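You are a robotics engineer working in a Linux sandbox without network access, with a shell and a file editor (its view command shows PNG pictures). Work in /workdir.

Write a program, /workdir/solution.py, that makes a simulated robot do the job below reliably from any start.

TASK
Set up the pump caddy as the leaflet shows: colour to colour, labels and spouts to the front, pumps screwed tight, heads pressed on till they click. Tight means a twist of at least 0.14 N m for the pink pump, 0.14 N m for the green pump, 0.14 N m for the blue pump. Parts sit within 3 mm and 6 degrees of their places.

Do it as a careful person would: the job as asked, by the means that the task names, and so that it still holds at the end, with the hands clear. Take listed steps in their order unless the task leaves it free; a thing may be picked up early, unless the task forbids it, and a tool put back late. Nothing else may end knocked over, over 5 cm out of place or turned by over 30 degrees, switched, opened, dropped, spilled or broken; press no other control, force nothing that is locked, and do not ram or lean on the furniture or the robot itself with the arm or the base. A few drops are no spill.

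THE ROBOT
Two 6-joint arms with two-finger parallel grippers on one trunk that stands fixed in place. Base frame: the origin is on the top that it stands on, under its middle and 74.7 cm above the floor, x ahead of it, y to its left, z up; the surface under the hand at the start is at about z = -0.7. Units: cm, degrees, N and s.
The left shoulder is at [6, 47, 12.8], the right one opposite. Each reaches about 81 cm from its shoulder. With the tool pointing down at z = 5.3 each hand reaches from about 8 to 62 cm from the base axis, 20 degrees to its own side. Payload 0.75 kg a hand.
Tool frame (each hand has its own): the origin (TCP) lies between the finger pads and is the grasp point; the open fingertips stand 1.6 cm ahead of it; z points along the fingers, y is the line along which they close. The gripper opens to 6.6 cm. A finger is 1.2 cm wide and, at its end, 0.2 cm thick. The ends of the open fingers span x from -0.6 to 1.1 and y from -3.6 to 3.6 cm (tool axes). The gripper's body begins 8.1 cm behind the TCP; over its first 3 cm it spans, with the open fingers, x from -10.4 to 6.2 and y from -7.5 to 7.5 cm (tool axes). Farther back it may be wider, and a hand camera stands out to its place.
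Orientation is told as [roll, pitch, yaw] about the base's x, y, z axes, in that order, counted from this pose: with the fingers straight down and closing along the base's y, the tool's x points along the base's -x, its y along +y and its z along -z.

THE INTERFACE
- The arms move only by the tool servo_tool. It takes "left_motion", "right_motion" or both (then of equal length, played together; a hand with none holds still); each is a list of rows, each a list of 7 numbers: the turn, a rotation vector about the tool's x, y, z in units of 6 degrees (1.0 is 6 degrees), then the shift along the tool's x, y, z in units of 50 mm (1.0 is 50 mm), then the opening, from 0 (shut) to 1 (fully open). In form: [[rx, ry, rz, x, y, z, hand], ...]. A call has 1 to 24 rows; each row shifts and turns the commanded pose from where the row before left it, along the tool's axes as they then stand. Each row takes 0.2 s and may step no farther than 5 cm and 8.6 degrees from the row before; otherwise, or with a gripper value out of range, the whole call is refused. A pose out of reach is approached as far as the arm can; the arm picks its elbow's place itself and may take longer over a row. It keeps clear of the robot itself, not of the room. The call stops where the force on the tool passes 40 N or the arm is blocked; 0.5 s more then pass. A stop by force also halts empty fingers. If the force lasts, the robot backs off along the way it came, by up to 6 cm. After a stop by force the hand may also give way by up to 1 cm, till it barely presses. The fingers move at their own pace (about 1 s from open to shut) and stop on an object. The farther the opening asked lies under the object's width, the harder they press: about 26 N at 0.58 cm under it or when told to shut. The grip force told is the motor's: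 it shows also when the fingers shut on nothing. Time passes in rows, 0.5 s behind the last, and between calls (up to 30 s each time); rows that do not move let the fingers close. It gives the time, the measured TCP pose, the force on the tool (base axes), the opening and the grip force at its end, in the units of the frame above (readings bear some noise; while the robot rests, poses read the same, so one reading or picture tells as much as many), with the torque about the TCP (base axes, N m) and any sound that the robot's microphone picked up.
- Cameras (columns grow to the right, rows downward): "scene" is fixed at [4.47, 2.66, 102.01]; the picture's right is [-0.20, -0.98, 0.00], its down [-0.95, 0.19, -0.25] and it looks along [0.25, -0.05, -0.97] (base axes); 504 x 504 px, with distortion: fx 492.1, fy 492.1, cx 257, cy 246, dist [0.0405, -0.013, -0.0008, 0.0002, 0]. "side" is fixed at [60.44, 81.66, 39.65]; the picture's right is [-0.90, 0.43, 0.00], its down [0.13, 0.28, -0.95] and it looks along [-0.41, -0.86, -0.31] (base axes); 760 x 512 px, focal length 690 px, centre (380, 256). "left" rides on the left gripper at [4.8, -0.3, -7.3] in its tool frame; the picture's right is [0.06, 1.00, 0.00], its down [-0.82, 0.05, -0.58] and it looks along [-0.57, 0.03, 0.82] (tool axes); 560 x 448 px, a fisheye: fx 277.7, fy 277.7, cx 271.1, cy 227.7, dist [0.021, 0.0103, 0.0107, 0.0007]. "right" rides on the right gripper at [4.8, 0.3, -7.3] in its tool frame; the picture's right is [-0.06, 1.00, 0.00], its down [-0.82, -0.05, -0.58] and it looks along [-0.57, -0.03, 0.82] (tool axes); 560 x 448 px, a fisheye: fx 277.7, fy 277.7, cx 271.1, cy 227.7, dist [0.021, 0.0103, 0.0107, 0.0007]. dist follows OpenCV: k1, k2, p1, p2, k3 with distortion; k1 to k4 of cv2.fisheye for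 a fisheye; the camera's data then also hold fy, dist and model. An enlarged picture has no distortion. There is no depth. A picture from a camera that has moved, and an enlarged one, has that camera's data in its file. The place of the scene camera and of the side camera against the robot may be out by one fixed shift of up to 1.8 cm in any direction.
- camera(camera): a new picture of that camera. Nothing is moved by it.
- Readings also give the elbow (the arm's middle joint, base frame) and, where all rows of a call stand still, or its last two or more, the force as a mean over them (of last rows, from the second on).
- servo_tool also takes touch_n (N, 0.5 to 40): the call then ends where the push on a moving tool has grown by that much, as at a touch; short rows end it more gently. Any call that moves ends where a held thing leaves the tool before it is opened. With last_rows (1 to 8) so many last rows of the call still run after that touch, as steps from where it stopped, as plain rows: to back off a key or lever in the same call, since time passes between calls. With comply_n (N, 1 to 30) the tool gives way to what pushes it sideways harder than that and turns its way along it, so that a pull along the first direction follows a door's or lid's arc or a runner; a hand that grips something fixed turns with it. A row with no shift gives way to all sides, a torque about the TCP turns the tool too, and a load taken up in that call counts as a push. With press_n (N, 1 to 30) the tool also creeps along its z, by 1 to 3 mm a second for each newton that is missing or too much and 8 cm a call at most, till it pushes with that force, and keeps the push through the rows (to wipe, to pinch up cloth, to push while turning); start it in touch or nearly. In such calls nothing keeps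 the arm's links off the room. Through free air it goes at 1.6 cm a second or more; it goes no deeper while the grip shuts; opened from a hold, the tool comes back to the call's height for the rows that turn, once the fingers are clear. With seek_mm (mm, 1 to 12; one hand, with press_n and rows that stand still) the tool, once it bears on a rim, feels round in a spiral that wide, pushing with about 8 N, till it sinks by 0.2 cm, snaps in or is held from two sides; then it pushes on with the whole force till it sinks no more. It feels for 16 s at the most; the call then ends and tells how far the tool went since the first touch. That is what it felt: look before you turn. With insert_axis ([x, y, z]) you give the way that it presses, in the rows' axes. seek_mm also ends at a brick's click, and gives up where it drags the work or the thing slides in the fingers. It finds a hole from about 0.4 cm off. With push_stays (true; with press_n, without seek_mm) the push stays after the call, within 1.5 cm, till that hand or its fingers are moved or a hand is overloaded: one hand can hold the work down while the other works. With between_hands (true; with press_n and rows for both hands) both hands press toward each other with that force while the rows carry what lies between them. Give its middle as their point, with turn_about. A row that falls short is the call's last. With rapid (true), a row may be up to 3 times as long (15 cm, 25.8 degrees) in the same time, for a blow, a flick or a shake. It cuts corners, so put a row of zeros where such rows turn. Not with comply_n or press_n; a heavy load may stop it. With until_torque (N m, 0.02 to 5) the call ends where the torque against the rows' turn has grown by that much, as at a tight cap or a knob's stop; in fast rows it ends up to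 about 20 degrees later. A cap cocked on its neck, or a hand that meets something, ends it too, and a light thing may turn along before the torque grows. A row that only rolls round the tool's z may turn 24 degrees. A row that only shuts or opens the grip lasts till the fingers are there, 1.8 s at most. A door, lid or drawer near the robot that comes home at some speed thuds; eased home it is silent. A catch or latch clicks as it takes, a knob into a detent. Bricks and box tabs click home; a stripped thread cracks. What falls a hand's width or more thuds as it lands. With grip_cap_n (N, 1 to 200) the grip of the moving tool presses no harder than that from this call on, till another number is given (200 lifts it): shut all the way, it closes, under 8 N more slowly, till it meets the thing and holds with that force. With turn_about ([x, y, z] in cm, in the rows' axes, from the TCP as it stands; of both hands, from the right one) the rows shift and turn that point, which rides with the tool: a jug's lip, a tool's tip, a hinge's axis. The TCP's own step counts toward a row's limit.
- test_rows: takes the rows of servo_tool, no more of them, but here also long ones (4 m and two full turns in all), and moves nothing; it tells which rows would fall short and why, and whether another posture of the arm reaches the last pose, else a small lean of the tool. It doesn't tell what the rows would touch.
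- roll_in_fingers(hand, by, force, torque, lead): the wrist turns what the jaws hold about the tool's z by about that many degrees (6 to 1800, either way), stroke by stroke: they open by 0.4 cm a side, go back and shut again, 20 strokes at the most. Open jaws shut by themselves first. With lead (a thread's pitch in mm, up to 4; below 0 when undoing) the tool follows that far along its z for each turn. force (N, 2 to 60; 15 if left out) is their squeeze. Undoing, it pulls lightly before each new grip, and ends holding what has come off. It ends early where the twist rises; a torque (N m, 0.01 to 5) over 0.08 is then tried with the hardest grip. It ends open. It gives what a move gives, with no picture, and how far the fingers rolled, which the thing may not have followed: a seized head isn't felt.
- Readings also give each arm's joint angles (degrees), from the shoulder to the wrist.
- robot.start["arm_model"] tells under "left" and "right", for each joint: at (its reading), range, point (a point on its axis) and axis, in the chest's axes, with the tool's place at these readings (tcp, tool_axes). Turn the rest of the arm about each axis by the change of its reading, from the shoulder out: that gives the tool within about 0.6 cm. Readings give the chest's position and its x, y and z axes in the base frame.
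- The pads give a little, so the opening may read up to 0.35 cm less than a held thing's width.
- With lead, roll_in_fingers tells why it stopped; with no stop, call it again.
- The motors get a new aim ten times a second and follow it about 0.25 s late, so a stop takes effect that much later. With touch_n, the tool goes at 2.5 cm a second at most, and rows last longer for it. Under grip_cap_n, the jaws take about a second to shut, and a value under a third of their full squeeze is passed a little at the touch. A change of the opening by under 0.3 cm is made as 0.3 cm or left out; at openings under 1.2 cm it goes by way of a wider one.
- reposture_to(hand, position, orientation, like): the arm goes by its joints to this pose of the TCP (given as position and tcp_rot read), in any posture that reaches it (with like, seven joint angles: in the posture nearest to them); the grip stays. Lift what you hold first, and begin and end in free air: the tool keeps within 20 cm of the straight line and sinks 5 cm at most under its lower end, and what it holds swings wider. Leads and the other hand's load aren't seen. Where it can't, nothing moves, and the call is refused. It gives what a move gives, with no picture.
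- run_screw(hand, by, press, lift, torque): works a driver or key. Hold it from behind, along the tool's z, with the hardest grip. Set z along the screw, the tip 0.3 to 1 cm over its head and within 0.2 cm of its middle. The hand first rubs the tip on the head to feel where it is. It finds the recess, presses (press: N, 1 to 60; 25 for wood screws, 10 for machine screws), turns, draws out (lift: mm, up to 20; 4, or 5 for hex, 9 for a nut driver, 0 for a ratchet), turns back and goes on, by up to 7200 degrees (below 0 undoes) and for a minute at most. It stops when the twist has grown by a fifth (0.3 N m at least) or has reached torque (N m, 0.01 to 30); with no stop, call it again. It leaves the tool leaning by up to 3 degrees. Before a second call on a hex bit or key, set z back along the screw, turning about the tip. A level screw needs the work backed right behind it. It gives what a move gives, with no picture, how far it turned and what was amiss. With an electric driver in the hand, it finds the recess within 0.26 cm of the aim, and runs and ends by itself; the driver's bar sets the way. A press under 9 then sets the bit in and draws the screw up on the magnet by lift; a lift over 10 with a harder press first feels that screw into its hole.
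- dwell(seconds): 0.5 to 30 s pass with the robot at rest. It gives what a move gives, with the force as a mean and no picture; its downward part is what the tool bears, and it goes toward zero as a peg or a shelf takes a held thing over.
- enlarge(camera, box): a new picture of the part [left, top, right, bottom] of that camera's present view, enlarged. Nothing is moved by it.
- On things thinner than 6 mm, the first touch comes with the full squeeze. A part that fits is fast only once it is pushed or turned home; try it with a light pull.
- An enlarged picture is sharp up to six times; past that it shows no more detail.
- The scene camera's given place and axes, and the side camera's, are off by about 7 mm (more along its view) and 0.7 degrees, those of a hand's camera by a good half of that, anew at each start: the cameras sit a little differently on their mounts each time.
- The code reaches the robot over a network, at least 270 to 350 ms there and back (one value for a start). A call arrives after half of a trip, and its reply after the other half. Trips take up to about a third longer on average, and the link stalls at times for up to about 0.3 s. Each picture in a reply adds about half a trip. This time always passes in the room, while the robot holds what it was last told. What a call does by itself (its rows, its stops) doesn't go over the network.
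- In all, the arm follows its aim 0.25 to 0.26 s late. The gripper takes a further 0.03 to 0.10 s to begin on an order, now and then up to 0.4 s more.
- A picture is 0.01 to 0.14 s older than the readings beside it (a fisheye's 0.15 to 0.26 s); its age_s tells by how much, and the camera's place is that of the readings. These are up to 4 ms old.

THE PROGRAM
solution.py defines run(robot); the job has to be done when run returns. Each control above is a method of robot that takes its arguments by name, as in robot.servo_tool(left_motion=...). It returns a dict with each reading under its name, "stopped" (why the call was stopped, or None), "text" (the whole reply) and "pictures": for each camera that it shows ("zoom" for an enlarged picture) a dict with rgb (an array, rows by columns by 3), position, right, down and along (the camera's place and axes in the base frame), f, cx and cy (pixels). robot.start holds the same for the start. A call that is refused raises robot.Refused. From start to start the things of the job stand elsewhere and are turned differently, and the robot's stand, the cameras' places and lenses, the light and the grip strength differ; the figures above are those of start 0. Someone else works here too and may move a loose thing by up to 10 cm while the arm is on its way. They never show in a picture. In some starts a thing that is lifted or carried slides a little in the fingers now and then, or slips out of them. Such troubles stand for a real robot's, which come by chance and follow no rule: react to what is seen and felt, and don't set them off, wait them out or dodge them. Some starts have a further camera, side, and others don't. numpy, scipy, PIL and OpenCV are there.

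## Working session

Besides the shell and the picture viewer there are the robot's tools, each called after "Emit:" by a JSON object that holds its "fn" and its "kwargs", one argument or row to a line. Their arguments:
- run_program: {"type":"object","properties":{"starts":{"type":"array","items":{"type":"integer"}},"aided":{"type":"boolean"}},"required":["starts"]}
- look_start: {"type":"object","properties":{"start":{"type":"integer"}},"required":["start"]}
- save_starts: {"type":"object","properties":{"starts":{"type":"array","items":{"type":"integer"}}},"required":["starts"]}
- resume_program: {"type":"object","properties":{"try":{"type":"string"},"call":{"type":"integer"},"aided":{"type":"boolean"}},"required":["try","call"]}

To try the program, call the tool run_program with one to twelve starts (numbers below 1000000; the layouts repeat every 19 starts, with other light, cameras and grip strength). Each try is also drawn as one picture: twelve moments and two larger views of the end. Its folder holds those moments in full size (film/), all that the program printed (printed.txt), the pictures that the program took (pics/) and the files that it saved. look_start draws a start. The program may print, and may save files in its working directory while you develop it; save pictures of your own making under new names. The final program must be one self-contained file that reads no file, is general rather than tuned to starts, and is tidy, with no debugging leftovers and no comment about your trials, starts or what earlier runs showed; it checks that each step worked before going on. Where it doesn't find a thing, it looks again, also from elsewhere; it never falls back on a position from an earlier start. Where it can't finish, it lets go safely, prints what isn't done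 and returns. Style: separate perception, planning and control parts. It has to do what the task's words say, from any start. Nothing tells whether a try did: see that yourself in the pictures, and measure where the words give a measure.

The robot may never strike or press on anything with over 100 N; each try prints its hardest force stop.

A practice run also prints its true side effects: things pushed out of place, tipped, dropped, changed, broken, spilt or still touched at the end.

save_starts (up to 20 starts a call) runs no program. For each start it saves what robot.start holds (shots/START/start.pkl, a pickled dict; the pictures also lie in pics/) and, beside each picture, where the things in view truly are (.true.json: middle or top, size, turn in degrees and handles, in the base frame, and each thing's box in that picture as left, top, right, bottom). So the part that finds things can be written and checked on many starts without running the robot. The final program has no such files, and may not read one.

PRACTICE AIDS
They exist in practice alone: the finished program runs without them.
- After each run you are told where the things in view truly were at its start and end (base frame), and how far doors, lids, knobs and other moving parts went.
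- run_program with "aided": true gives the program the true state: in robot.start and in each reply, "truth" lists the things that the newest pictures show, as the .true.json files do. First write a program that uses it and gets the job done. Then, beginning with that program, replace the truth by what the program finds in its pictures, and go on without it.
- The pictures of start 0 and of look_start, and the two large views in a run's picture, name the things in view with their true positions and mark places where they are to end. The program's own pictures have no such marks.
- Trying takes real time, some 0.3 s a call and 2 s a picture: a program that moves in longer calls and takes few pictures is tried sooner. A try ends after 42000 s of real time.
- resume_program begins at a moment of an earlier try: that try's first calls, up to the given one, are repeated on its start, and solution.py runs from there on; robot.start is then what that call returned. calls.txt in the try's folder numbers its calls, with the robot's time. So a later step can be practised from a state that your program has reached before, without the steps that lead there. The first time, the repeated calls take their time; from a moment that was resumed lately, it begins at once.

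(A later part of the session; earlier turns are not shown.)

```bash
cd /workdir && cat src/20_models.py src/25_parts.py src/35_calib.py src/40_sight.py
```

```text
# ======================================================================================
# Models
# ======================================================================================
# The caddy's frame is the world of this program: its origin lies under the caddy's middle on
# the work board, x runs along the row of pockets to the right, y to the back and z up.
# Each part has its origin on its own axis, z up, and its front (label, spout) towards -y.

CADDY_SIZE = np.array([22.44, 12.44, 3.6])
POCKET_PITCH, POCKET_Y, POCKET_WIDTH, POCKET_FLOOR = 7.2, 2.65, 5.04, 0.8
STRIP_Y, STRIP_SIZE = -0.66, (4.4, 0.845)
SLOT_Y, SLOT_SIZE, SLOT_FLOOR = -3.43, (16.23, 4.02), 2.6
TROUGH_SIZE = np.array([16.0, 3.8, 2.0])
BOTTLE_WIDTH, BOTTLE_SHOULDER, BOTTLE_HEIGHT = 4.84, 9.08, 10.5
LABEL_HEIGHT, LABEL_SIZE = 5.75, (3.66, 4.28)
COLLAR_RADIUS, COLLAR_HEIGHT, STEM_TOP, TUBE_LENGTH = 1.585, 1.8, 3.39, 7.8
HEAD_RADIUS, HEAD_HEIGHT, SPOUT_REACH = 1.25, 2.3, 4.22
COLLAR_SEAT, HEAD_SEAT = 9.9, 2.3  # heights of a collar on its bottle and of a head on its collar
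RACK_LENGTH, RACK_HEIGHT = 20.5, 8.45
BOARD_FRONT, BOARD_THICKNESS, LEAFLET_FOOT = -11.0, 0.9, 23.2
FULL_OPENING, FINGERTIP = 6.6, 1.6

_AROUND = np.arange(16) * math.pi / 8
SUPPORT_DIRECTIONS = np.vstack(
    [np.c_[np.cos(_AROUND) * math.cos(e), np.sin(_AROUND) * math.cos(e), np.full(16, math.sin(e))]
     for e in (-math.pi / 4, 0, math.pi / 4)] + [Z, -Z])


class Solid:
    """A convex piece of a shape. `edge` tells how its outline looks; None if it only hides things."""

    way = 1

    def __init__(self, vertices, edge=None, weight=1.0):
        self.vertices, self.edge, self.weight = np.asarray(vertices, float), edge, weight
        self.middle = self.vertices.mean(0)
        self.radius = np.linalg.norm(self.vertices - self.middle, axis=1).max()
        few = len(self.vertices) <= 24
        self.normals = np.unique(ConvexHull(self.vertices).equations[:, :3].round(6), axis=0) if few \
            else SUPPORT_DIRECTIONS
        self.offsets = (self.vertices @ self.normals.T).max(0)

    def crossing(self, eye, rays, margin):
        """Where lines from the eye enter and leave the solid grown by margin, in lengths of their rays."""
        rate = rays @ self.normals.T
        with np.errstate(divide="ignore", invalid="ignore"):
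            t = (self.offsets + margin - self.normals @ eye) / np.where(rate == 0, 1e-12, rate)
        return np.where(rate < 0, t, -np.inf).max(1), np.where(rate >= 0, t, np.inf).min(1)

    def distance(self, points):
        """How far points lie outside the solid at the least; negative inside."""
        return (points @ self.normals.T - self.offsets).max(-1)

    def skin(self, spacing):
        """Points all over the surface, about `spacing` apart."""
        points = [self.vertices]
        for a, b, c in self.vertices[ConvexHull(self.vertices).simplices]:
            n = math.ceil(2 * max(np.linalg.norm(b - a), np.linalg.norm(c - a), np.linalg.norm(c - b)) / spacing)
            i, j = np.nonzero(np.add.outer(np.arange(n + 1), np.arange(n + 1)) <= n)
            points.append(a + np.outer(i / n, b - a) + np.outer(j / n, c - a))
        points = np.vstack(points)
        return points[np.unique(np.round(points / spacing), axis=0, return_index=True)[1]]

    def outline(self, eye):
        """The closed line on the solid that the eye sees as its outline."""
        along = unit(self.middle - eye)
        right = unit(np.cross(along, X if abs(along[0]) < 0.9 else Y))
        rays = self.vertices - eye
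        flat = np.c_[rays @ right, rays @ np.cross(along, right)] / np.maximum(rays @ along, 1e-3)[:, None]
        return self.vertices[cv2.convexHull(flat.astype(np.float32), returnPoints=False)[:, 0]]


class Mark:
    """A closed flat line on a shape's surface that shows as an edge. With `way` -1 the look is that of its outside."""

    def __init__(self, points, normal, edge, weight=1.0, way=1):
        self.points, self.normal = np.asarray(points, float), np.asarray(normal, float)
        self.edge, self.weight, self.way = edge, weight, way
        self.middle = self.points.mean(0)


class Shape:
    def __init__(self, solids, marks=()):
        self.solids, self.marks = list(solids), list(marks)
        self.vertices = np.vstack([s.vertices for s in self.solids])

    def skin(self):
        return np.vstack([s.skin(0.9) for s in self.solids])


def ring(radius, z, count=40):
    a = np.arange(count) * 2 * math.pi / count
    return np.c_[radius * np.cos(a), radius * np.sin(a), np.full(count, z)]


def lathe(*profile):
    return np.vstack([ring(radius, z) for radius, z in profile])


def oblong(x, y, z, width, depth, radius=0.0):
    a = np.linspace(0, math.pi / 2, 6 if radius else 1)
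    return np.vstack([
        np.c_[x + sx * (width / 2 - radius) + radius * np.cos(a + k * math.pi / 2),
              y + sy * (depth / 2 - radius) + radius * np.sin(a + k * math.pi / 2), np.full(len(a), z)]
        for k, (sx, sy) in enumerate(((1, 1), (-1, 1), (-1, -1), (1, -1)))])


def block(low, high, corner=0.0, top=0.0, foot=0.0):
    """A box with rounded upright corners and rounded top and foot edges."""
    (x, y), (width, depth) = (np.add(low, high) / 2)[:2], np.subtract(high, low)[:2]
    layers = []
    for z, radius, way in ((low[2], foot, 1), (high[2], top, -1)):
        for a in np.linspace(0, math.pi / 2, 5 if radius else 1):
            inset = radius * (1 - math.cos(a))
            layers.append(oblong(x, y, z + way * radius * (1 - math.sin(a)), width - 2 * inset, depth - 2 * inset,
                                 max(corner - inset, 0.01) if corner else 0.0))
    return np.vstack(layers)


def upright_oblong(x, y, z, width, height):
    return np.array([[x + sx * width / 2, y, z + sz * height / 2] for sx, sz in ((1, 1), (-1, 1), (-1, -1), (1, -1))])


def caddy_shape(order):
    """The caddy with its pockets' colours in this order from left to right."""
    half, top = CADDY_SIZE / 2, CADDY_SIZE[2]
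    marks = [Mark(oblong(0, SLOT_Y, top, *SLOT_SIZE, 0.44), Z, "dark")]
    for colour, x in zip(order, (-POCKET_PITCH, 0, POCKET_PITCH)):
        marks += [Mark(oblong(x, STRIP_Y, top + 0.03, *STRIP_SIZE), Z, colour),
                  Mark(oblong(x, POCKET_Y, top, POCKET_WIDTH, POCKET_WIDTH, 0.44), Z, "dark")]
    body = block([-half[0], 0.04 - half[1], 0], [half[0], 0.04 + half[1], top], 0.45, 0.31, 0.2)
    return Shape([Solid(body, "light", 0.3)], marks)


def bottle_shape(colour, labelled=False):
    half = BOTTLE_WIDTH / 2
    label = Mark(upright_oblong(0, -half - 0.02, LABEL_HEIGHT, *LABEL_SIZE), -Y, colour, way=-1)
    return Shape([Solid(block([-half, -half, 0], [half, half, BOTTLE_SHOULDER], 0.6, 0.55, 0.5), colour),
                  Solid(lathe((1.16, BOTTLE_SHOULDER), (1.16, 10.2), (1.1, BOTTLE_HEIGHT)), colour)],
                 [Mark(ring(0.875, BOTTLE_HEIGHT), Z, "dark")] + ([label] if labelled else []))


def pump_shape(colour):
    """The origin lies on the collar's lower rim."""
    collar = lathe((COLLAR_RADIUS, 0), (COLLAR_RADIUS, COLLAR_HEIGHT - 0.2), (COLLAR_RADIUS - 0.2, COLLAR_HEIGHT))
    return Shape([Solid(collar, colour),
                  Solid(lathe((0.4, COLLAR_HEIGHT), (0.4, STEM_TOP - 0.1), (0.3, STEM_TOP)), "any"),
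                  Solid(lathe((0.25, 0), (0.25, -TUBE_LENGTH)), "any"),
                  Solid(lathe((0.6, 0), (0.6, -1.6), (0.25, -2.2)))])


def head_shape(colour):
    disc = lathe((0.94, 1.04), (HEAD_RADIUS, 1.6), (HEAD_RADIUS, 2.07), (1.05, HEAD_HEIGHT))
    return Shape([Solid(disc, colour), Solid(lathe((0.94, 0), (0.94, 1.04)), colour),
                  Solid(block([-0.42, -SPOUT_REACH, 1.33], [0.42, 0, 2.15], 0.27, 0.27, 0.27), colour)])


def trough_shape():
    half = TROUGH_SIZE / 2
    return Shape([Solid(block([-half[0], -half[1], 0], [half[0], half[1], TROUGH_SIZE[2]], 0.35))],
                 [Mark(oblong(0, 0, TROUGH_SIZE[2], TROUGH_SIZE[0] - 0.07, TROUGH_SIZE[1] - 0.07, 0.34), Z, "grey")])


def box_corners(xs, ys, zs):
    return np.array(list(itertools.product(xs, ys, zs)), float)


def box_shape(*boxes):
    return Shape([Solid(box_corners(*box)) for box in boxes])


def leaflet_shape():
    return Shape([Solid([[x, y, z] for x in (-27, 15) for y, z in ((LEAFLET_FOOT, 0), (42.5, 0), (42.5, 26.5))])])


def rack_shape():
    """The pumps' rack: a bench along its frame's y."""
    across, end = (-2.05, 2.05), RACK_LENGTH / 2
    return box_shape((across, (-end, end), (RACK_HEIGHT - 0.85, RACK_HEIGHT)),
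                     *[(across, (way * end, way * (end - 0.87)), (0, RACK_HEIGHT)) for way in (-1, 1)])


WORK_TOP = box_shape(((-90, 90), (-60, 60), (-9, -BOARD_THICKNESS)), ((-90, 30), (BOARD_FRONT, 43), (-9, 0)))
NEXT_STATION = box_shape(((-85, -37), (14.5, 45), (0, 8.5)), ((-85, -54), (8, 45), (0, 12)), ((-85, -34), (26, 45), (0, 27)))
ROBOT_STANDS = box_shape(((-6.5, 6.5), (-6.5, 6.5), (-2, 6)), ((-4, 4), (-4, 4), (0, 90)),
                         *[box for y in (-47, 47) for box in (((-20, 20), (y - 13, y + 13), (-2, 2)),
                                                              ((-12, 13), (y - 7, y + 7), (0, 16)))])

# The hand's body in the tool's frame: the fingers' rail, the two cameras and the wrist.
HAND_BODY = box_shape(((-3, 3), (-7.5, 7.5), (-11.1, -7.5)), ((-10.4, -3), (-2.6, 2.6), (-15, -8.6)),
                      ((3, 6.2), (-1.5, 1.5), (-10, -7.0)), ((-3, 3), (-3.5, 3.5), (-22, -11.1)))

# One finger in the tool's frame, with its pad at y = 0: a wedge on a wider knuckle.
FINGER_WEDGE = np.vstack([box_corners((-0.154, 0.752), (0.012, 0.256), (FINGERTIP,)),
                          box_corners((-1.689, 1.666), (0.411, 2.271), (-3.0,))])
FINGER_KNUCKLE = np.vstack([box_corners((-1.75, 1.65), (0.42, 2.3), (-3.0,)),
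                            box_corners((-2.5, 2.4), (0.6, 3.6), (-4.8, -7.5))])


@functools.lru_cache(maxsize=None)
def fingers_shape(opening):
    """Both fingers in the tool's frame."""
    return Shape([Solid((piece + [0, opening / 2, 0]) * [1, way, 1], edge)
                  for piece, edge in ((FINGER_WEDGE, "dark"), (FINGER_KNUCKLE, None)) for way in (1, -1)])


class Thing:
    """A shape at a pose. `spread` is the covariance of that pose; None if the pose is taken as known."""

    def __init__(self, name, shape, place, spread=None, seen=True):
        self.name, self.shape, self.pose, self.spread = name, shape, place, spread
        self.seen = seen  # False: it hides other things, but its own edges are not used

    def at(self, place=None, spread=None, seen=True):
        return Thing(self.name, self.shape, self.pose if place is None else place, spread, seen)


class Grip:
    """A way to hold a part: `tool` is the tool's pose in the part's frame."""

    def __init__(self, point, closing_deg, lean_deg, pad, width, cost=0.0):
        """The pad point (in the tool's frame) lies on the part's point; the fingers lean about their closing line."""
        closing = rot(Z * closing_deg * DEG) @ Y
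        along = rot(closing * lean_deg * DEG) @ -Z
        R = np.c_[np.cross(closing, along), closing, along]
        self.tool, self.point = pose(R, point - R @ pad), np.asarray(point, float)
        self.lean, self.width = lean_deg, width
        self.cost = cost + (lean_deg / 35) ** 2 * (1.0 if lean_deg < 0 else 1.5)


class Part(Thing):
    """One of the things to be put together. `pose` is None until it has been found."""

    kind = None
    FULL_TURN = 2 * math.pi
    period = FULL_TURN  # turned about its own axis by this, its outline is the same; 0 if round
    turns = (0.0,)  # turns about its own axis that make no difference to the job
    ups = (Z,)  # which of its own directions may point up when it lies loose
    mass = 0.02  # kg
    spare = 1.6  # how much wider than the part the fingers open to take it
    depth = 0.0  # how far it must be lifted to come clear of its seat
    approach = 5.0  # the straight stretch along the fingers before a grip and after letting go
    grips = ()

    def __init__(self, colour, shape, seat, host):
        super().__init__(f"{colour} {self.kind}" if colour else self.kind, shape, None)
        self.colour = colour
        self.own_seat, self.host = seat, host  # its place in the frame of the thing that takes it
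        self.seated = False
        self.body = [s for s in shape.solids if s.edge == colour or not colour]
        corners = np.vstack([s.vertices for s in self.body])
        self.middle = (corners.min(0) + corners.max(0)) / 2

    @property
    def seat(self):
        return self.host.pose @ self.own_seat

    @property
    def upright(self):
        return tilt_of(self.pose) < 25 * DEG

    def resting(self, up, yaw, x, y, ground):
        """The pose in which it rests on the ground with its middle over (x, y)."""
        R = rot(Z * yaw) @ rot_between(up, Z)
        middle = R @ self.middle
        return pose(R, [x - middle[0], y - middle[1], ground - (self.shape.vertices @ R[2]).min()])

    @property
    def ready_to_seat(self):
        return True

    def rests(self):
        """Which of its own directions may point up when it is put down on the way, the preferred one first."""
        return [Z] if self.upright else [Z, self.pose[2, :3]]

    def lift(self, place):
        """How far it is to be drawn straight up from this pose."""
        return 2.0 + (self.depth if np.linalg.norm(place[:2, 3] - self.seat[:2, 3]) < 1.0 else 0.0)


class Trough(Part):
    kind, period, turns, depth = "trough", math.pi, (0.0, math.pi), CADDY_SIZE[2] - SLOT_FLOOR
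    grips = [Grip([x, 0, TROUGH_SIZE[2]], 0, lean, [0.3, 0, 1.0], TROUGH_SIZE[1], abs(x + 2.5) / 5)
             for x in (-2.5, 0.0, 2.5) for lean in (0, -15, -30, -45, 15, 30)]

    def __init__(self, caddy):
        super().__init__(None, trough_shape(), level_pose(0, SLOT_Y, SLOT_FLOOR), caddy)


class Bottle(Part):
    kind, period, ups, depth, approach = "bottle", math.pi / 2, (Z, Y), CADDY_SIZE[2] - POCKET_FLOOR, 6.5
    mass = 0.2
    grips = [Grip([0, 0, z], closing, lean, [0.2, 0, 0.6], BOTTLE_WIDTH, cost)
             for z, cost, leans in ((7.4, 0.0, (0, -15, -30, -45, 15, 30)), (6.0, 0.5, (-45, -60, -75, 45, 60)), (5.0, 0.0, (-90, 90)))
             for closing in (0, 90, 180, 270) for lean in leans]

    def __init__(self, colour, caddy, x):
        super().__init__(colour, bottle_shape(colour), level_pose(x, POCKET_Y, POCKET_FLOOR), caddy)
        self.forget_label()

    @property
    def ready_to_seat(self):
        return self.label_known

    def forget_label(self):
        self.label_known, self.shape = False, bottle_shape(self.colour)
        self.sides = np.zeros(4)  # for each side, from the front round to the right: above 0 a label, below 0 plain

    def note_sides(self, verdicts):
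        """Takes in what a picture showed of its sides, and turns the pose's front to the label once that is sure."""
        if self.label_known:
            return
        self.sides = self.sides + verdicts
< truncated lines 316-430 >
...matics.forward(q + self.errors(q))

    def solve(self, target):
        """Joint readings that put the tool at the target; None if it is too far."""
        target = inverse(self.base) @ target
        true = self.kinematics.solve(target)
        if true is None:
            return None
        T, J = self.kinematics.jacobian(true)
        true = true + np.linalg.solve(J.T @ J + 1e-7 * np.eye(6), J.T @ twist_between(T, target))
        return true - self.errors(true - self.values[self.OFFSETS])

    def camera(self, q):
        """The camera's pose, its twist for each unknown, and the covariance of what is left over."""
        T, joints = self.kinematics.jacobian(q + self.errors(q))
        tool = self.base @ T
        camera = tool @ self.mount
        from_tool, from_base = (carrying(origin[:3, 3], camera[:3, 3]) for origin in (tool, self.base))
        joints = from_tool @ np.kron(np.eye(2), self.base[:3, :3]) @ joints
        J = np.hstack([joints, joints * self.levers(q), from_base, np.kron(np.eye(2), tool[:3, :3])])
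        return camera, J, from_tool @ self.LEFT_OVER @ from_tool.T

    def camera_spread(self, q):
        _, J, left_over = self.camera(q)
        return J @ self.covariance @ J.T + 2 * left_over

    def add_sighting(self, q, camera, covariance):
        self.sightings = self.sightings[-59:] + [(q, camera, covariance)]
        self.refit()

    def add_mount_sighting(self, mount, covariance):
        self.mount_sightings.append((mount, covariance))
        self.refit()

    def refit(self):
        for _ in range(3):
            weight = np.diag(self.PRIOR ** -2.0)
            pull = -weight @ self.values
            terms = [(np.eye(24)[self.MOUNT], twist_between(self.mount, mount), covariance)
                     for mount, covariance in self.mount_sightings]
            for q, seen, covariance in self.sightings:
                camera, J, left_over = self.camera(q)
                terms.append((J, twist_between(camera, seen), covariance + left_over))
            for J, miss, covariance in terms:
                surprise = miss @ np.linalg.solve(covariance + J @ self.covariance @ J.T, miss)
                w = np.linalg.inv(covariance) / max(1.0, surprise / 20)
                weight, pull = weight + J.T @ w @ J, pull + J.T @ w @ miss
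            self.values = self.values + np.linalg.solve(weight, pull)
            self.base = nudged(self.first_base, self.values[self.BASE])
            self.mount = nudged(self.first_mount, self.values[self.MOUNT])
        self.covariance = np.linalg.inv(weight)


# ======================================================================================
# Perception: the scene camera
# ======================================================================================

def resting_spread(part, place, shift, turn_deg):
    """The covariance of a part's pose as it rests on something."""
    tilt = 0.3 if tilt_of(place) < 25 * DEG else 2.0
    return carried(spread([shift, shift, 0.15], [tilt, tilt, turn_deg]), apply(place, part.middle), place[:3, 3])


def side_colours(picture, bottle, things):
    """For each side of a bottle, from the front round to the right: +1 a label, -1 plain, 0 not seen."""
    eye, verdicts = picture.pose[:3, 3], np.zeros(4)
    patch = np.array([[x, -BOTTLE_WIDTH / 2, LABEL_HEIGHT + z]
                      for x in np.linspace(-1.2, 1.2, 5) for z in np.linspace(-1.4, 1.4, 6)])
    for k in range(4):
        side = bottle.pose @ pose(rot(Z * k * math.pi / 2))
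        points = apply(side, patch)
        pixels = picture.project(points)
        shown = picture.shows(pixels) & (unit(eye - points) @ -side[:3, 1] > 0.3)
        if shown.any():
            shown[shown] = ~hidden(eye, points[shown], things)
        if shown.sum() >= 8 and np.sqrt(np.linalg.eigvalsh(np.cov(pixels[shown].T))[0]) > 1.5:
            coloured = picture.sample(picture.mask(bottle.colour), pixels[shown]).mean()
            log(bottle.name, "side", k, "coloured %.2f facing %.2f" % (coloured, unit(eye - points[0]) @ -side[:3, 1]))
            verdicts[k] = 1 if coloured < 0.35 else -1 if coloured > 0.8 else 0
    return verdicts


class SceneCamera:
    """Finds the caddy and the parts from above."""

    def __init__(self, robot):
        self.robot = robot
        self.world, self.picture = None, None
        self.placing = np.eye(4)  # from the camera's told pose to its true pose in the world
        self.board_saturation = None

    def shoot(self):
        self.picture = Picture(self.robot.camera(camera="scene")["pictures"]["scene"])
        self.picture.pose = self.placing @ self.picture.told
        return self.picture

    def enlarge(self, points, border):
        """An enlarged picture of these points, with the same white as the whole one."""
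        whole = self.picture
        pixels = whole.project(points)
        half = np.ptp(pixels, axis=0).max() / 2 + border * whole.f[0] / whole.pose[2, 3]
        half = np.clip(half, whole.size.min() / 12, whole.size.min() / 2 - 1)
        middle = np.clip((pixels.min(0) + pixels.max(0)) / 2, half, whole.size - 1 - half)
        box = [int(round(value)) for value in (*(middle - half), *(middle + half))]
        data = self.robot.enlarge(camera="scene", box=box)["pictures"]["zoom"]
        same = whole.rgb[box[1]:box[3], box[0]:box[2]].mean((0, 1))
        picture = Picture(data, data["rgb"].mean((0, 1)) / same)
        picture.pose = self.placing @ picture.told
        return picture

    def find_caddy(self):
        """Sets up the world about the caddy. Gives None if no caddy shows."""
        self.placing = np.eye(4)
        whole = self.shoot()
        for closer in (False, True):
            self.placing, whole.pose = np.eye(4), whole.told
            view = self.enlarge(box_corners((15, 45), (-25, 25), (0,)), 3) if closer else whole
            for place, order in caddy_guesses(view, np.zeros(3))[:3]:
                caddy = Thing("caddy", caddy_shape(order), np.eye(4))
                self.placing = inverse(place)
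                whole.pose = self.placing @ whole.told
                near = self.enlarge(caddy.shape.vertices, 3)
                doubt = (carried(spread([0.3, 0.3, 2.0], [0.7, 0.7, 2.0]), np.zeros(3), near.pose[:3, 3]))
                fit = Fit(near, [caddy], doubt)
                log("caddy", fit.support["caddy"])
                if fit.support["caddy"] > 0.55:
                    self.placing = near.pose @ inverse(near.told)
                    whole.pose = self.placing @ whole.told
                    round_it = whole.project(oblong(0, 0, 0, *CADDY_SIZE[:2] + 5, 3))
                    self.board_saturation = float(np.median(whole.sample(whole.hsv[..., 1], round_it)))
                    self.world = World(order, self.placing)
                    return self.world
        return None

    def search(self, picture, part):
        others = [t for t in self.world.things(part) if t is not self.world.rack]
        return Search(picture, part, others, picture.pose[2, 3], self.board_saturation)

    def still_there(self, part):
        if part.pose is None:
            return False
        score, place = self.search(self.picture, part).match(part.pose, 4)
        return score > 0.62 and np.linalg.norm(place[:3, 3] - part.pose[:3, 3]) < 0.7

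    def find(self, part, near):
        """Searches the last picture for a loose part, likelier close to the point `near`, and checks it enlarged."""
        def merit(match):
            return match[0] - 0.003 * np.linalg.norm(match[1][:2, 3] - near[:2])

        if isinstance(part, Bottle):
            part.forget_label()
        best, looked_at = None, []
        for _, guess in sorted(self.search(self.picture, part).candidates(), key=merit, reverse=True)[:5]:
            middle = apply(guess, part.middle)
            if any(np.linalg.norm(middle - point) < 4 for point in looked_at):
                continue
            looked_at.append(middle)
            picture = self.enlarge(apply(guess, part.shape.vertices), 3)
            for score, place in self.search(picture, part).candidates()[:3]:
                others = [t.at(seen=False) for t in self.world.things(part)]
                fit = Fit(picture, [part.at(place, resting_spread(part, place, 0.2, 4))] + others)
                worth = merit((0.5 * (score + fit.support[part.name]), place))
                log(part.name, "cand %.2f sup %.2f" % (score, fit.support[part.name]), fit.poses[part.name][:3, 3])
                if score > 0.55 and (not best or worth > best[0]):
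                    best = worth, fit.poses[part.name], picture
            if best and best[0] > 0.68:
                break
        if not best or best[0] < 0.45:
            part.pose = None
            return False
        part.pose = best[1]
        if isinstance(part, Bottle):
            part.note_sides(side_colours(best[2], part, self.world.things(part)))
        return True

    def survey(self, *doubted):
        """Brings the poses of the loose parts up to date."""
        self.shoot()
        world = self.world
        loose = [p for p in (*world.bottles, *world.heads, *world.pumps, world.trough) if not p.seated]
        moved = [(p, np.zeros(3) if p.pose is None else p.pose[:3, 3]) for p in loose
                 if p in doubted or not self.still_there(p)]
        for part, _ in moved:
            part.pose = None
        for part, near in moved:
            self.find(part, near)
        if world.rack is None:
            world.add_rack()


# ======================================================================================
# Perception: the hand cameras
# ======================================================================================

class HandCamera:
    """Measures, from close by, where its hand truly is and how the parts lie."""

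    HELD_FAST, SLIPPED = spread([0.15, 0.1, 0.15], [0.6, 0.8, 1.0]), spread([0.6, 0.15, 0.6], [2, 10, 6])

    def __init__(self, robot, arm, world):
        self.robot, self.arm, self.world = robot, arm, world
        self.white, self.picture = None, None
        self.doubt = None  # the covariance of the last picture's pose

    def shoot(self):
        arm = self.arm
        data = self.robot.camera(camera=arm.side)["pictures"][arm.side]
        self.picture = Picture(data, self.white)
        arm.q = arm.kinematics.refine(arm.q, self.picture.told @ inverse(arm.told_mount))
        self.picture.pose = arm.tool @ arm.calibration.mount
        self.doubt = arm.calibration.camera_spread(arm.q)
        return self.picture

    def look(self):
        """Takes a picture and brings the poses of the hand and of its load up to date."""
        self.shoot()
        if self.arm.held:
            self.measure_load()
        return self.fix_hand()

    def riders(self):
        arm = self.arm
        fingers = Thing("fingers", fingers_shape(round(arm.width, 1)), arm.tool, seen=False)
        return [fingers] + ([arm.held.at(arm.load, seen=False)] if arm.held else [])

    def scenery(self, *without):
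        return [t.at(seen=False) for t in self.world.things(self.arm.held, *without)]

    def fix_hand(self, seed=np.eye(4)):
        """Corrects the hand's pose by the caddy in the last picture. Tells whether enough of the caddy showed."""
        arm, picture, caddy = self.arm, self.picture, self.world.caddy
        before, picture.pose = picture.pose, seed @ picture.pose
        riders = [t.at(seed @ t.pose) for t in self.riders()]
        fit = Fit(picture, [caddy.at()] + self.scenery(caddy), self.doubt, riders)
        log("fix", arm.side, "sup %.2f n %d" % (fit.support["caddy"], fit.count["caddy"]), fmt(twist_between(before, picture.pose)))
        keep_picture(picture, fit)
        if fit.support["caddy"] < 0.65 or fit.count["caddy"] < 40:
            picture.pose = before
            return False
        arm.calibration.add_sighting(arm.q, picture.pose, np.linalg.inv(fit.weight - 0.99 * fit.prior_weight))
        arm.correction = picture.pose @ inverse(arm.calibration.camera(arm.q)[0])
        self.doubt = fit.spreads["camera"]
        return True

    def first_fix(self):
        """Like fix_hand, for a hand that may be centimetres from where it is thought to be."""
        guesses = caddy_guesses(self.picture, self.world.base[:3, 3])
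        seeds = [inverse(place) for place, _ in guesses if np.linalg.norm(place[:3, 3]) < 12]
        return any(self.fix_hand(seed) for seed in seeds[:2] + [np.eye(4)])

    def fix_mount(self):
        """Finds the camera's place on the hand from the open fingers in the last picture."""
        arm, picture = self.arm, self.picture
        picture.pose = arm.calibration.mount
        fit = Fit(picture, [Thing("fingers", fingers_shape(round(arm.width, 2)), np.eye(4))], spread(0.3, 0.35))
        log("mount", "sup %.2f" % fit.support["fingers"], fmt(twist_between(arm.told_mount, picture.pose)))
        if fit.support["fingers"] > 0.55:
            arm.calibration.add_mount_sighting(picture.pose, fit.spreads["camera"] + spread(0.03, 0.05))
        picture.pose = arm.tool @ arm.calibration.mount

    def measure(self, part, tries):
        """Fits a part from each (pose, covariance); a later try has to be clearly better. Gives pose and support."""
        others = [t for t in self.scenery(part) + self.riders() if t.name != part.name]
        best = None
        for place, doubt in tries:
            fit = Fit(self.picture, [part.at(place, doubt)] + others, spacing=4.0)
            support = fit.support[part.name] if fit.count[part.name] > 12 else 0.0
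            log("measure", part.name, "sup %.2f n %d" % (support, fit.count[part.name]), fmt(twist_between(tries[0][0], fit.poses[part.name])), "at", fit.poses[part.name][:3, 3])
            if not best or support > best[1] + 0.08:
                best, kept = (fit.poses[part.name], support), fit
            if best[1] > 0.85:
                break
        keep_picture(self.picture, kept)
        return best

    def locate(self, part, place, shift=0.3, turn_deg=3.0):
        """The pose of a part that rests near `place`; None if it does not show there."""
        seen_from = carried(self.doubt, self.picture.pose[:3, 3], place[:3, 3])
        found, support = self.measure(part, [(place, resting_spread(part, place, k * shift, k * turn_deg) + seen_from)
                                             for k in (1, 3)])
        return found if support > 0.55 else None

    def measure_load(self):
        arm = self.arm
        tool, load = arm.tool, arm.load
        found, support = self.measure(arm.held, [(load, carried(doubt, tool[:3, 3], load[:3, 3], tool[:3, :3]))
                                                 for doubt in (self.HELD_FAST, self.SLIPPED)])
        if support > 0.45:
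            arm.hold = inverse(tool) @ found
        return support > 0.45

    def read_label(self, bottle):
        bottle.note_sides(side_colours(self.picture, bottle, self.scenery(bottle) + self.riders()))
```

```bash
cd /workdir && sed -n 78,179p src/25_parts.py && sed -n 1,32p src/35_calib.py
```

```text
    grips = [Grip([0, 0, z], closing, lean, [0.2, 0, 0.6], BOTTLE_WIDTH, cost)
             for z, cost, leans in ((7.4, 0.0, (0, -15, -30, -45, 15, 30)), (6.0, 0.5, (-45, -60, -75, 45, 60)), (5.0, 0.0, (-90, 90)))
             for closing in (0, 90, 180, 270) for lean in leans]

    def __init__(self, colour, caddy, x):
        super().__init__(colour, bottle_shape(colour), level_pose(x, POCKET_Y, POCKET_FLOOR), caddy)
        self.forget_label()

    @property
    def ready_to_seat(self):
        return self.label_known

    def forget_label(self):
        self.label_known, self.shape = False, bottle_shape(self.colour)
        self.sides = np.zeros(4)  # for each side, from the front round to the right: above 0 a label, below 0 plain

    def note_sides(self, verdicts):
        """Takes in what a picture showed of its sides, and turns the pose's front to the label once that is sure."""
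        if self.label_known:
            return
        self.sides = self.sides + verdicts
        order = np.argsort(-self.sides)
        if self.sides[order[0]] > max(0, self.sides[order[1]]) or self.sides[order[0]] == 0 > self.sides[order[1]]:
            self.pose = self.pose @ pose(rot(Z * order[0] * math.pi / 2))
            self.label_known, self.shape = True, bottle_shape(self.colour, labelled=True)


class Pump(Part):
    kind, period, turns, ups = "pump", 0.0, np.arange(24) * 15 * DEG, (Z, unit([0, 1, 0.17]))
    depth = TUBE_LENGTH + BOTTLE_HEIGHT - COLLAR_SEAT
    grips = [Grip([0, 0, 0.85], 0, lean, [0.0 if lean == 0 else 0.25, 0, 1.0], 2 * COLLAR_RADIUS)
             for lean in (0, -15, -30, -45, -60, 15, 30, 45)]

    def __init__(self, colour, bottle):
        super().__init__(colour, pump_shape(colour), level_pose(0, 0, COLLAR_SEAT), bottle)

    def resting(self, up, yaw, x, y, ground):
        """Upright, it hangs in the rack."""
        return level_pose(x, y, RACK_HEIGHT, yaw) if up[2] == 1 else super().resting(up, yaw, x, y, ground)

    def rests(self):
        return [] if self.upright else [self.pose[2, :3]]

    def lift(self, place):
        return TUBE_LENGTH + 1.5 if tilt_of(place) < 25 * DEG else 2.0


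class Head(Part):
    kind, ups, depth, spare, approach = "head", (Z,), STEM_TOP - HEAD_SEAT, 1.2, 4.5
    grips = [Grip([0, 0, 1.75], side + off, lean, [0.2, 0, 0.8], 2 * HEAD_RADIUS, (off / 40) ** 2)
             for side in (90, 270) for off in (0, -18, 18, -35, 35) for lean in (0, -15, -30, -45, 15, 30, 45)]

    def __init__(self, colour, pump):
        super().__init__(colour, head_shape(colour), level_pose(0, 0, HEAD_SEAT), pump)

    @property
    def seat(self):
        """The spout points to the caddy's front, however the pump is turned."""
        return pose(position=apply(self.host.pose, self.own_seat[:3, 3]))


def ground_level(x, y):
    """The height of the surface on which a loose thing rests."""
    if abs(x) < CADDY_SIZE[0] / 2 and abs(y) < CADDY_SIZE[1] / 2:
        return CADDY_SIZE[2]
    return 0.0 if y > BOARD_FRONT else -BOARD_THICKNESS


def in_work_area(x, y):
    return abs(x) < 52 and -34 < y < LEAFLET_FOOT


class World:
    """What is known about the work place. `base` is the pose of the robot's base frame in it."""

    def __init__(self, order, base):
        self.base = base
        self.caddy = Thing("caddy", caddy_shape(order), np.eye(4))
        self.leaflet = Thing("leaflet", leaflet_shape(), np.eye(4))
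        self.rack = None
        self.trough = Trough(self.caddy)
        self.bottles = [Bottle(colour, self.caddy, k * POCKET_PITCH) for colour, k in zip(order, (-1, 0, 1))]
        self.pumps = [Pump(bottle.colour, bottle) for bottle in self.bottles]
        self.heads = [Head(pump.colour, pump) for pump in self.pumps]
        self.parts = [self.trough, *self.bottles, *self.pumps, *self.heads]

    def add_rack(self):
        """The rack stands under the pumps that hang in it."""
        points = np.array([p.pose[:2, 3] for p in self.pumps if p.pose is not None and p.upright and not p.seated])
        if len(points) > 1:
            a, b = max(itertools.combinations(points, 2), key=lambda ends: np.linalg.norm(ends[0] - ends[1]))
            place = level_pose(*(a + b) / 2, 0, heading(b - a) - math.pi / 2)
            self.rack = Thing("rack", rack_shape(), place)

    def things(self, *without):
        """The things on the work top whose poses are known."""
        return [t for t in (self.caddy, self.leaflet, self.rack, *self.parts)
                if t is not None and t.pose is not None and t not in without]

    def obstacles(self, *without):
        fixtures = (("top", WORK_TOP, np.eye(4)), ("next", NEXT_STATION, np.eye(4)), ("stands", ROBOT_STANDS, self.base))
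        return self.things(*without) + [Thing(*fixture) for fixture in fixtures]


# ======================================================================================
# Perception: where a hand truly is
# ======================================================================================

class Calibration:
    """Maps an arm's joint readings to its tool's true pose, learnt from what its camera sees.

    The unknowns are the joints' offsets, their sag under the arm's weight, the place of the robot's
    base in the world and the place of the camera on the hand.
    """

    OFFSETS, SAG, BASE, MOUNT = slice(0, 6), slice(6, 12), slice(12, 18), slice(18, 24)
    LEFT_OVER = spread(0.05, 0.15)  # what this model does not explain, at the tool
    PRIOR = np.r_[[1.5, 1.5, 1.5, 3, 3, 3], [0.01, 0.4, 0.5, 0.8, 0.8, 0.01],
                  [2.5, 2.5, 1.0], np.array([0.1, 0.1, 1.5]) * DEG, [0.3] * 3, [0.35 * DEG] * 3]

    def __init__(self, kinematics, base, mount):
        self.kinematics, self.first_base, self.first_mount = kinematics, base, mount
        self.values, self.covariance = np.zeros(24), np.diag(self.PRIOR ** 2)
        self.base, self.mount = base, mount
        self.sightings, self.mount_sightings = [], []

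    def levers(self, q):
        """How far the hand's weight hangs out from each joint's axis, in half metres."""
        T, points, axes = self.kinematics.chain(q)
        return np.cross(axes, apply(T, [0, 0, -12]) - points)[:, 2] / -50

    def errors(self, q):
        return self.values[self.OFFSETS] + self.values[self.SAG] * self.levers(q)
```

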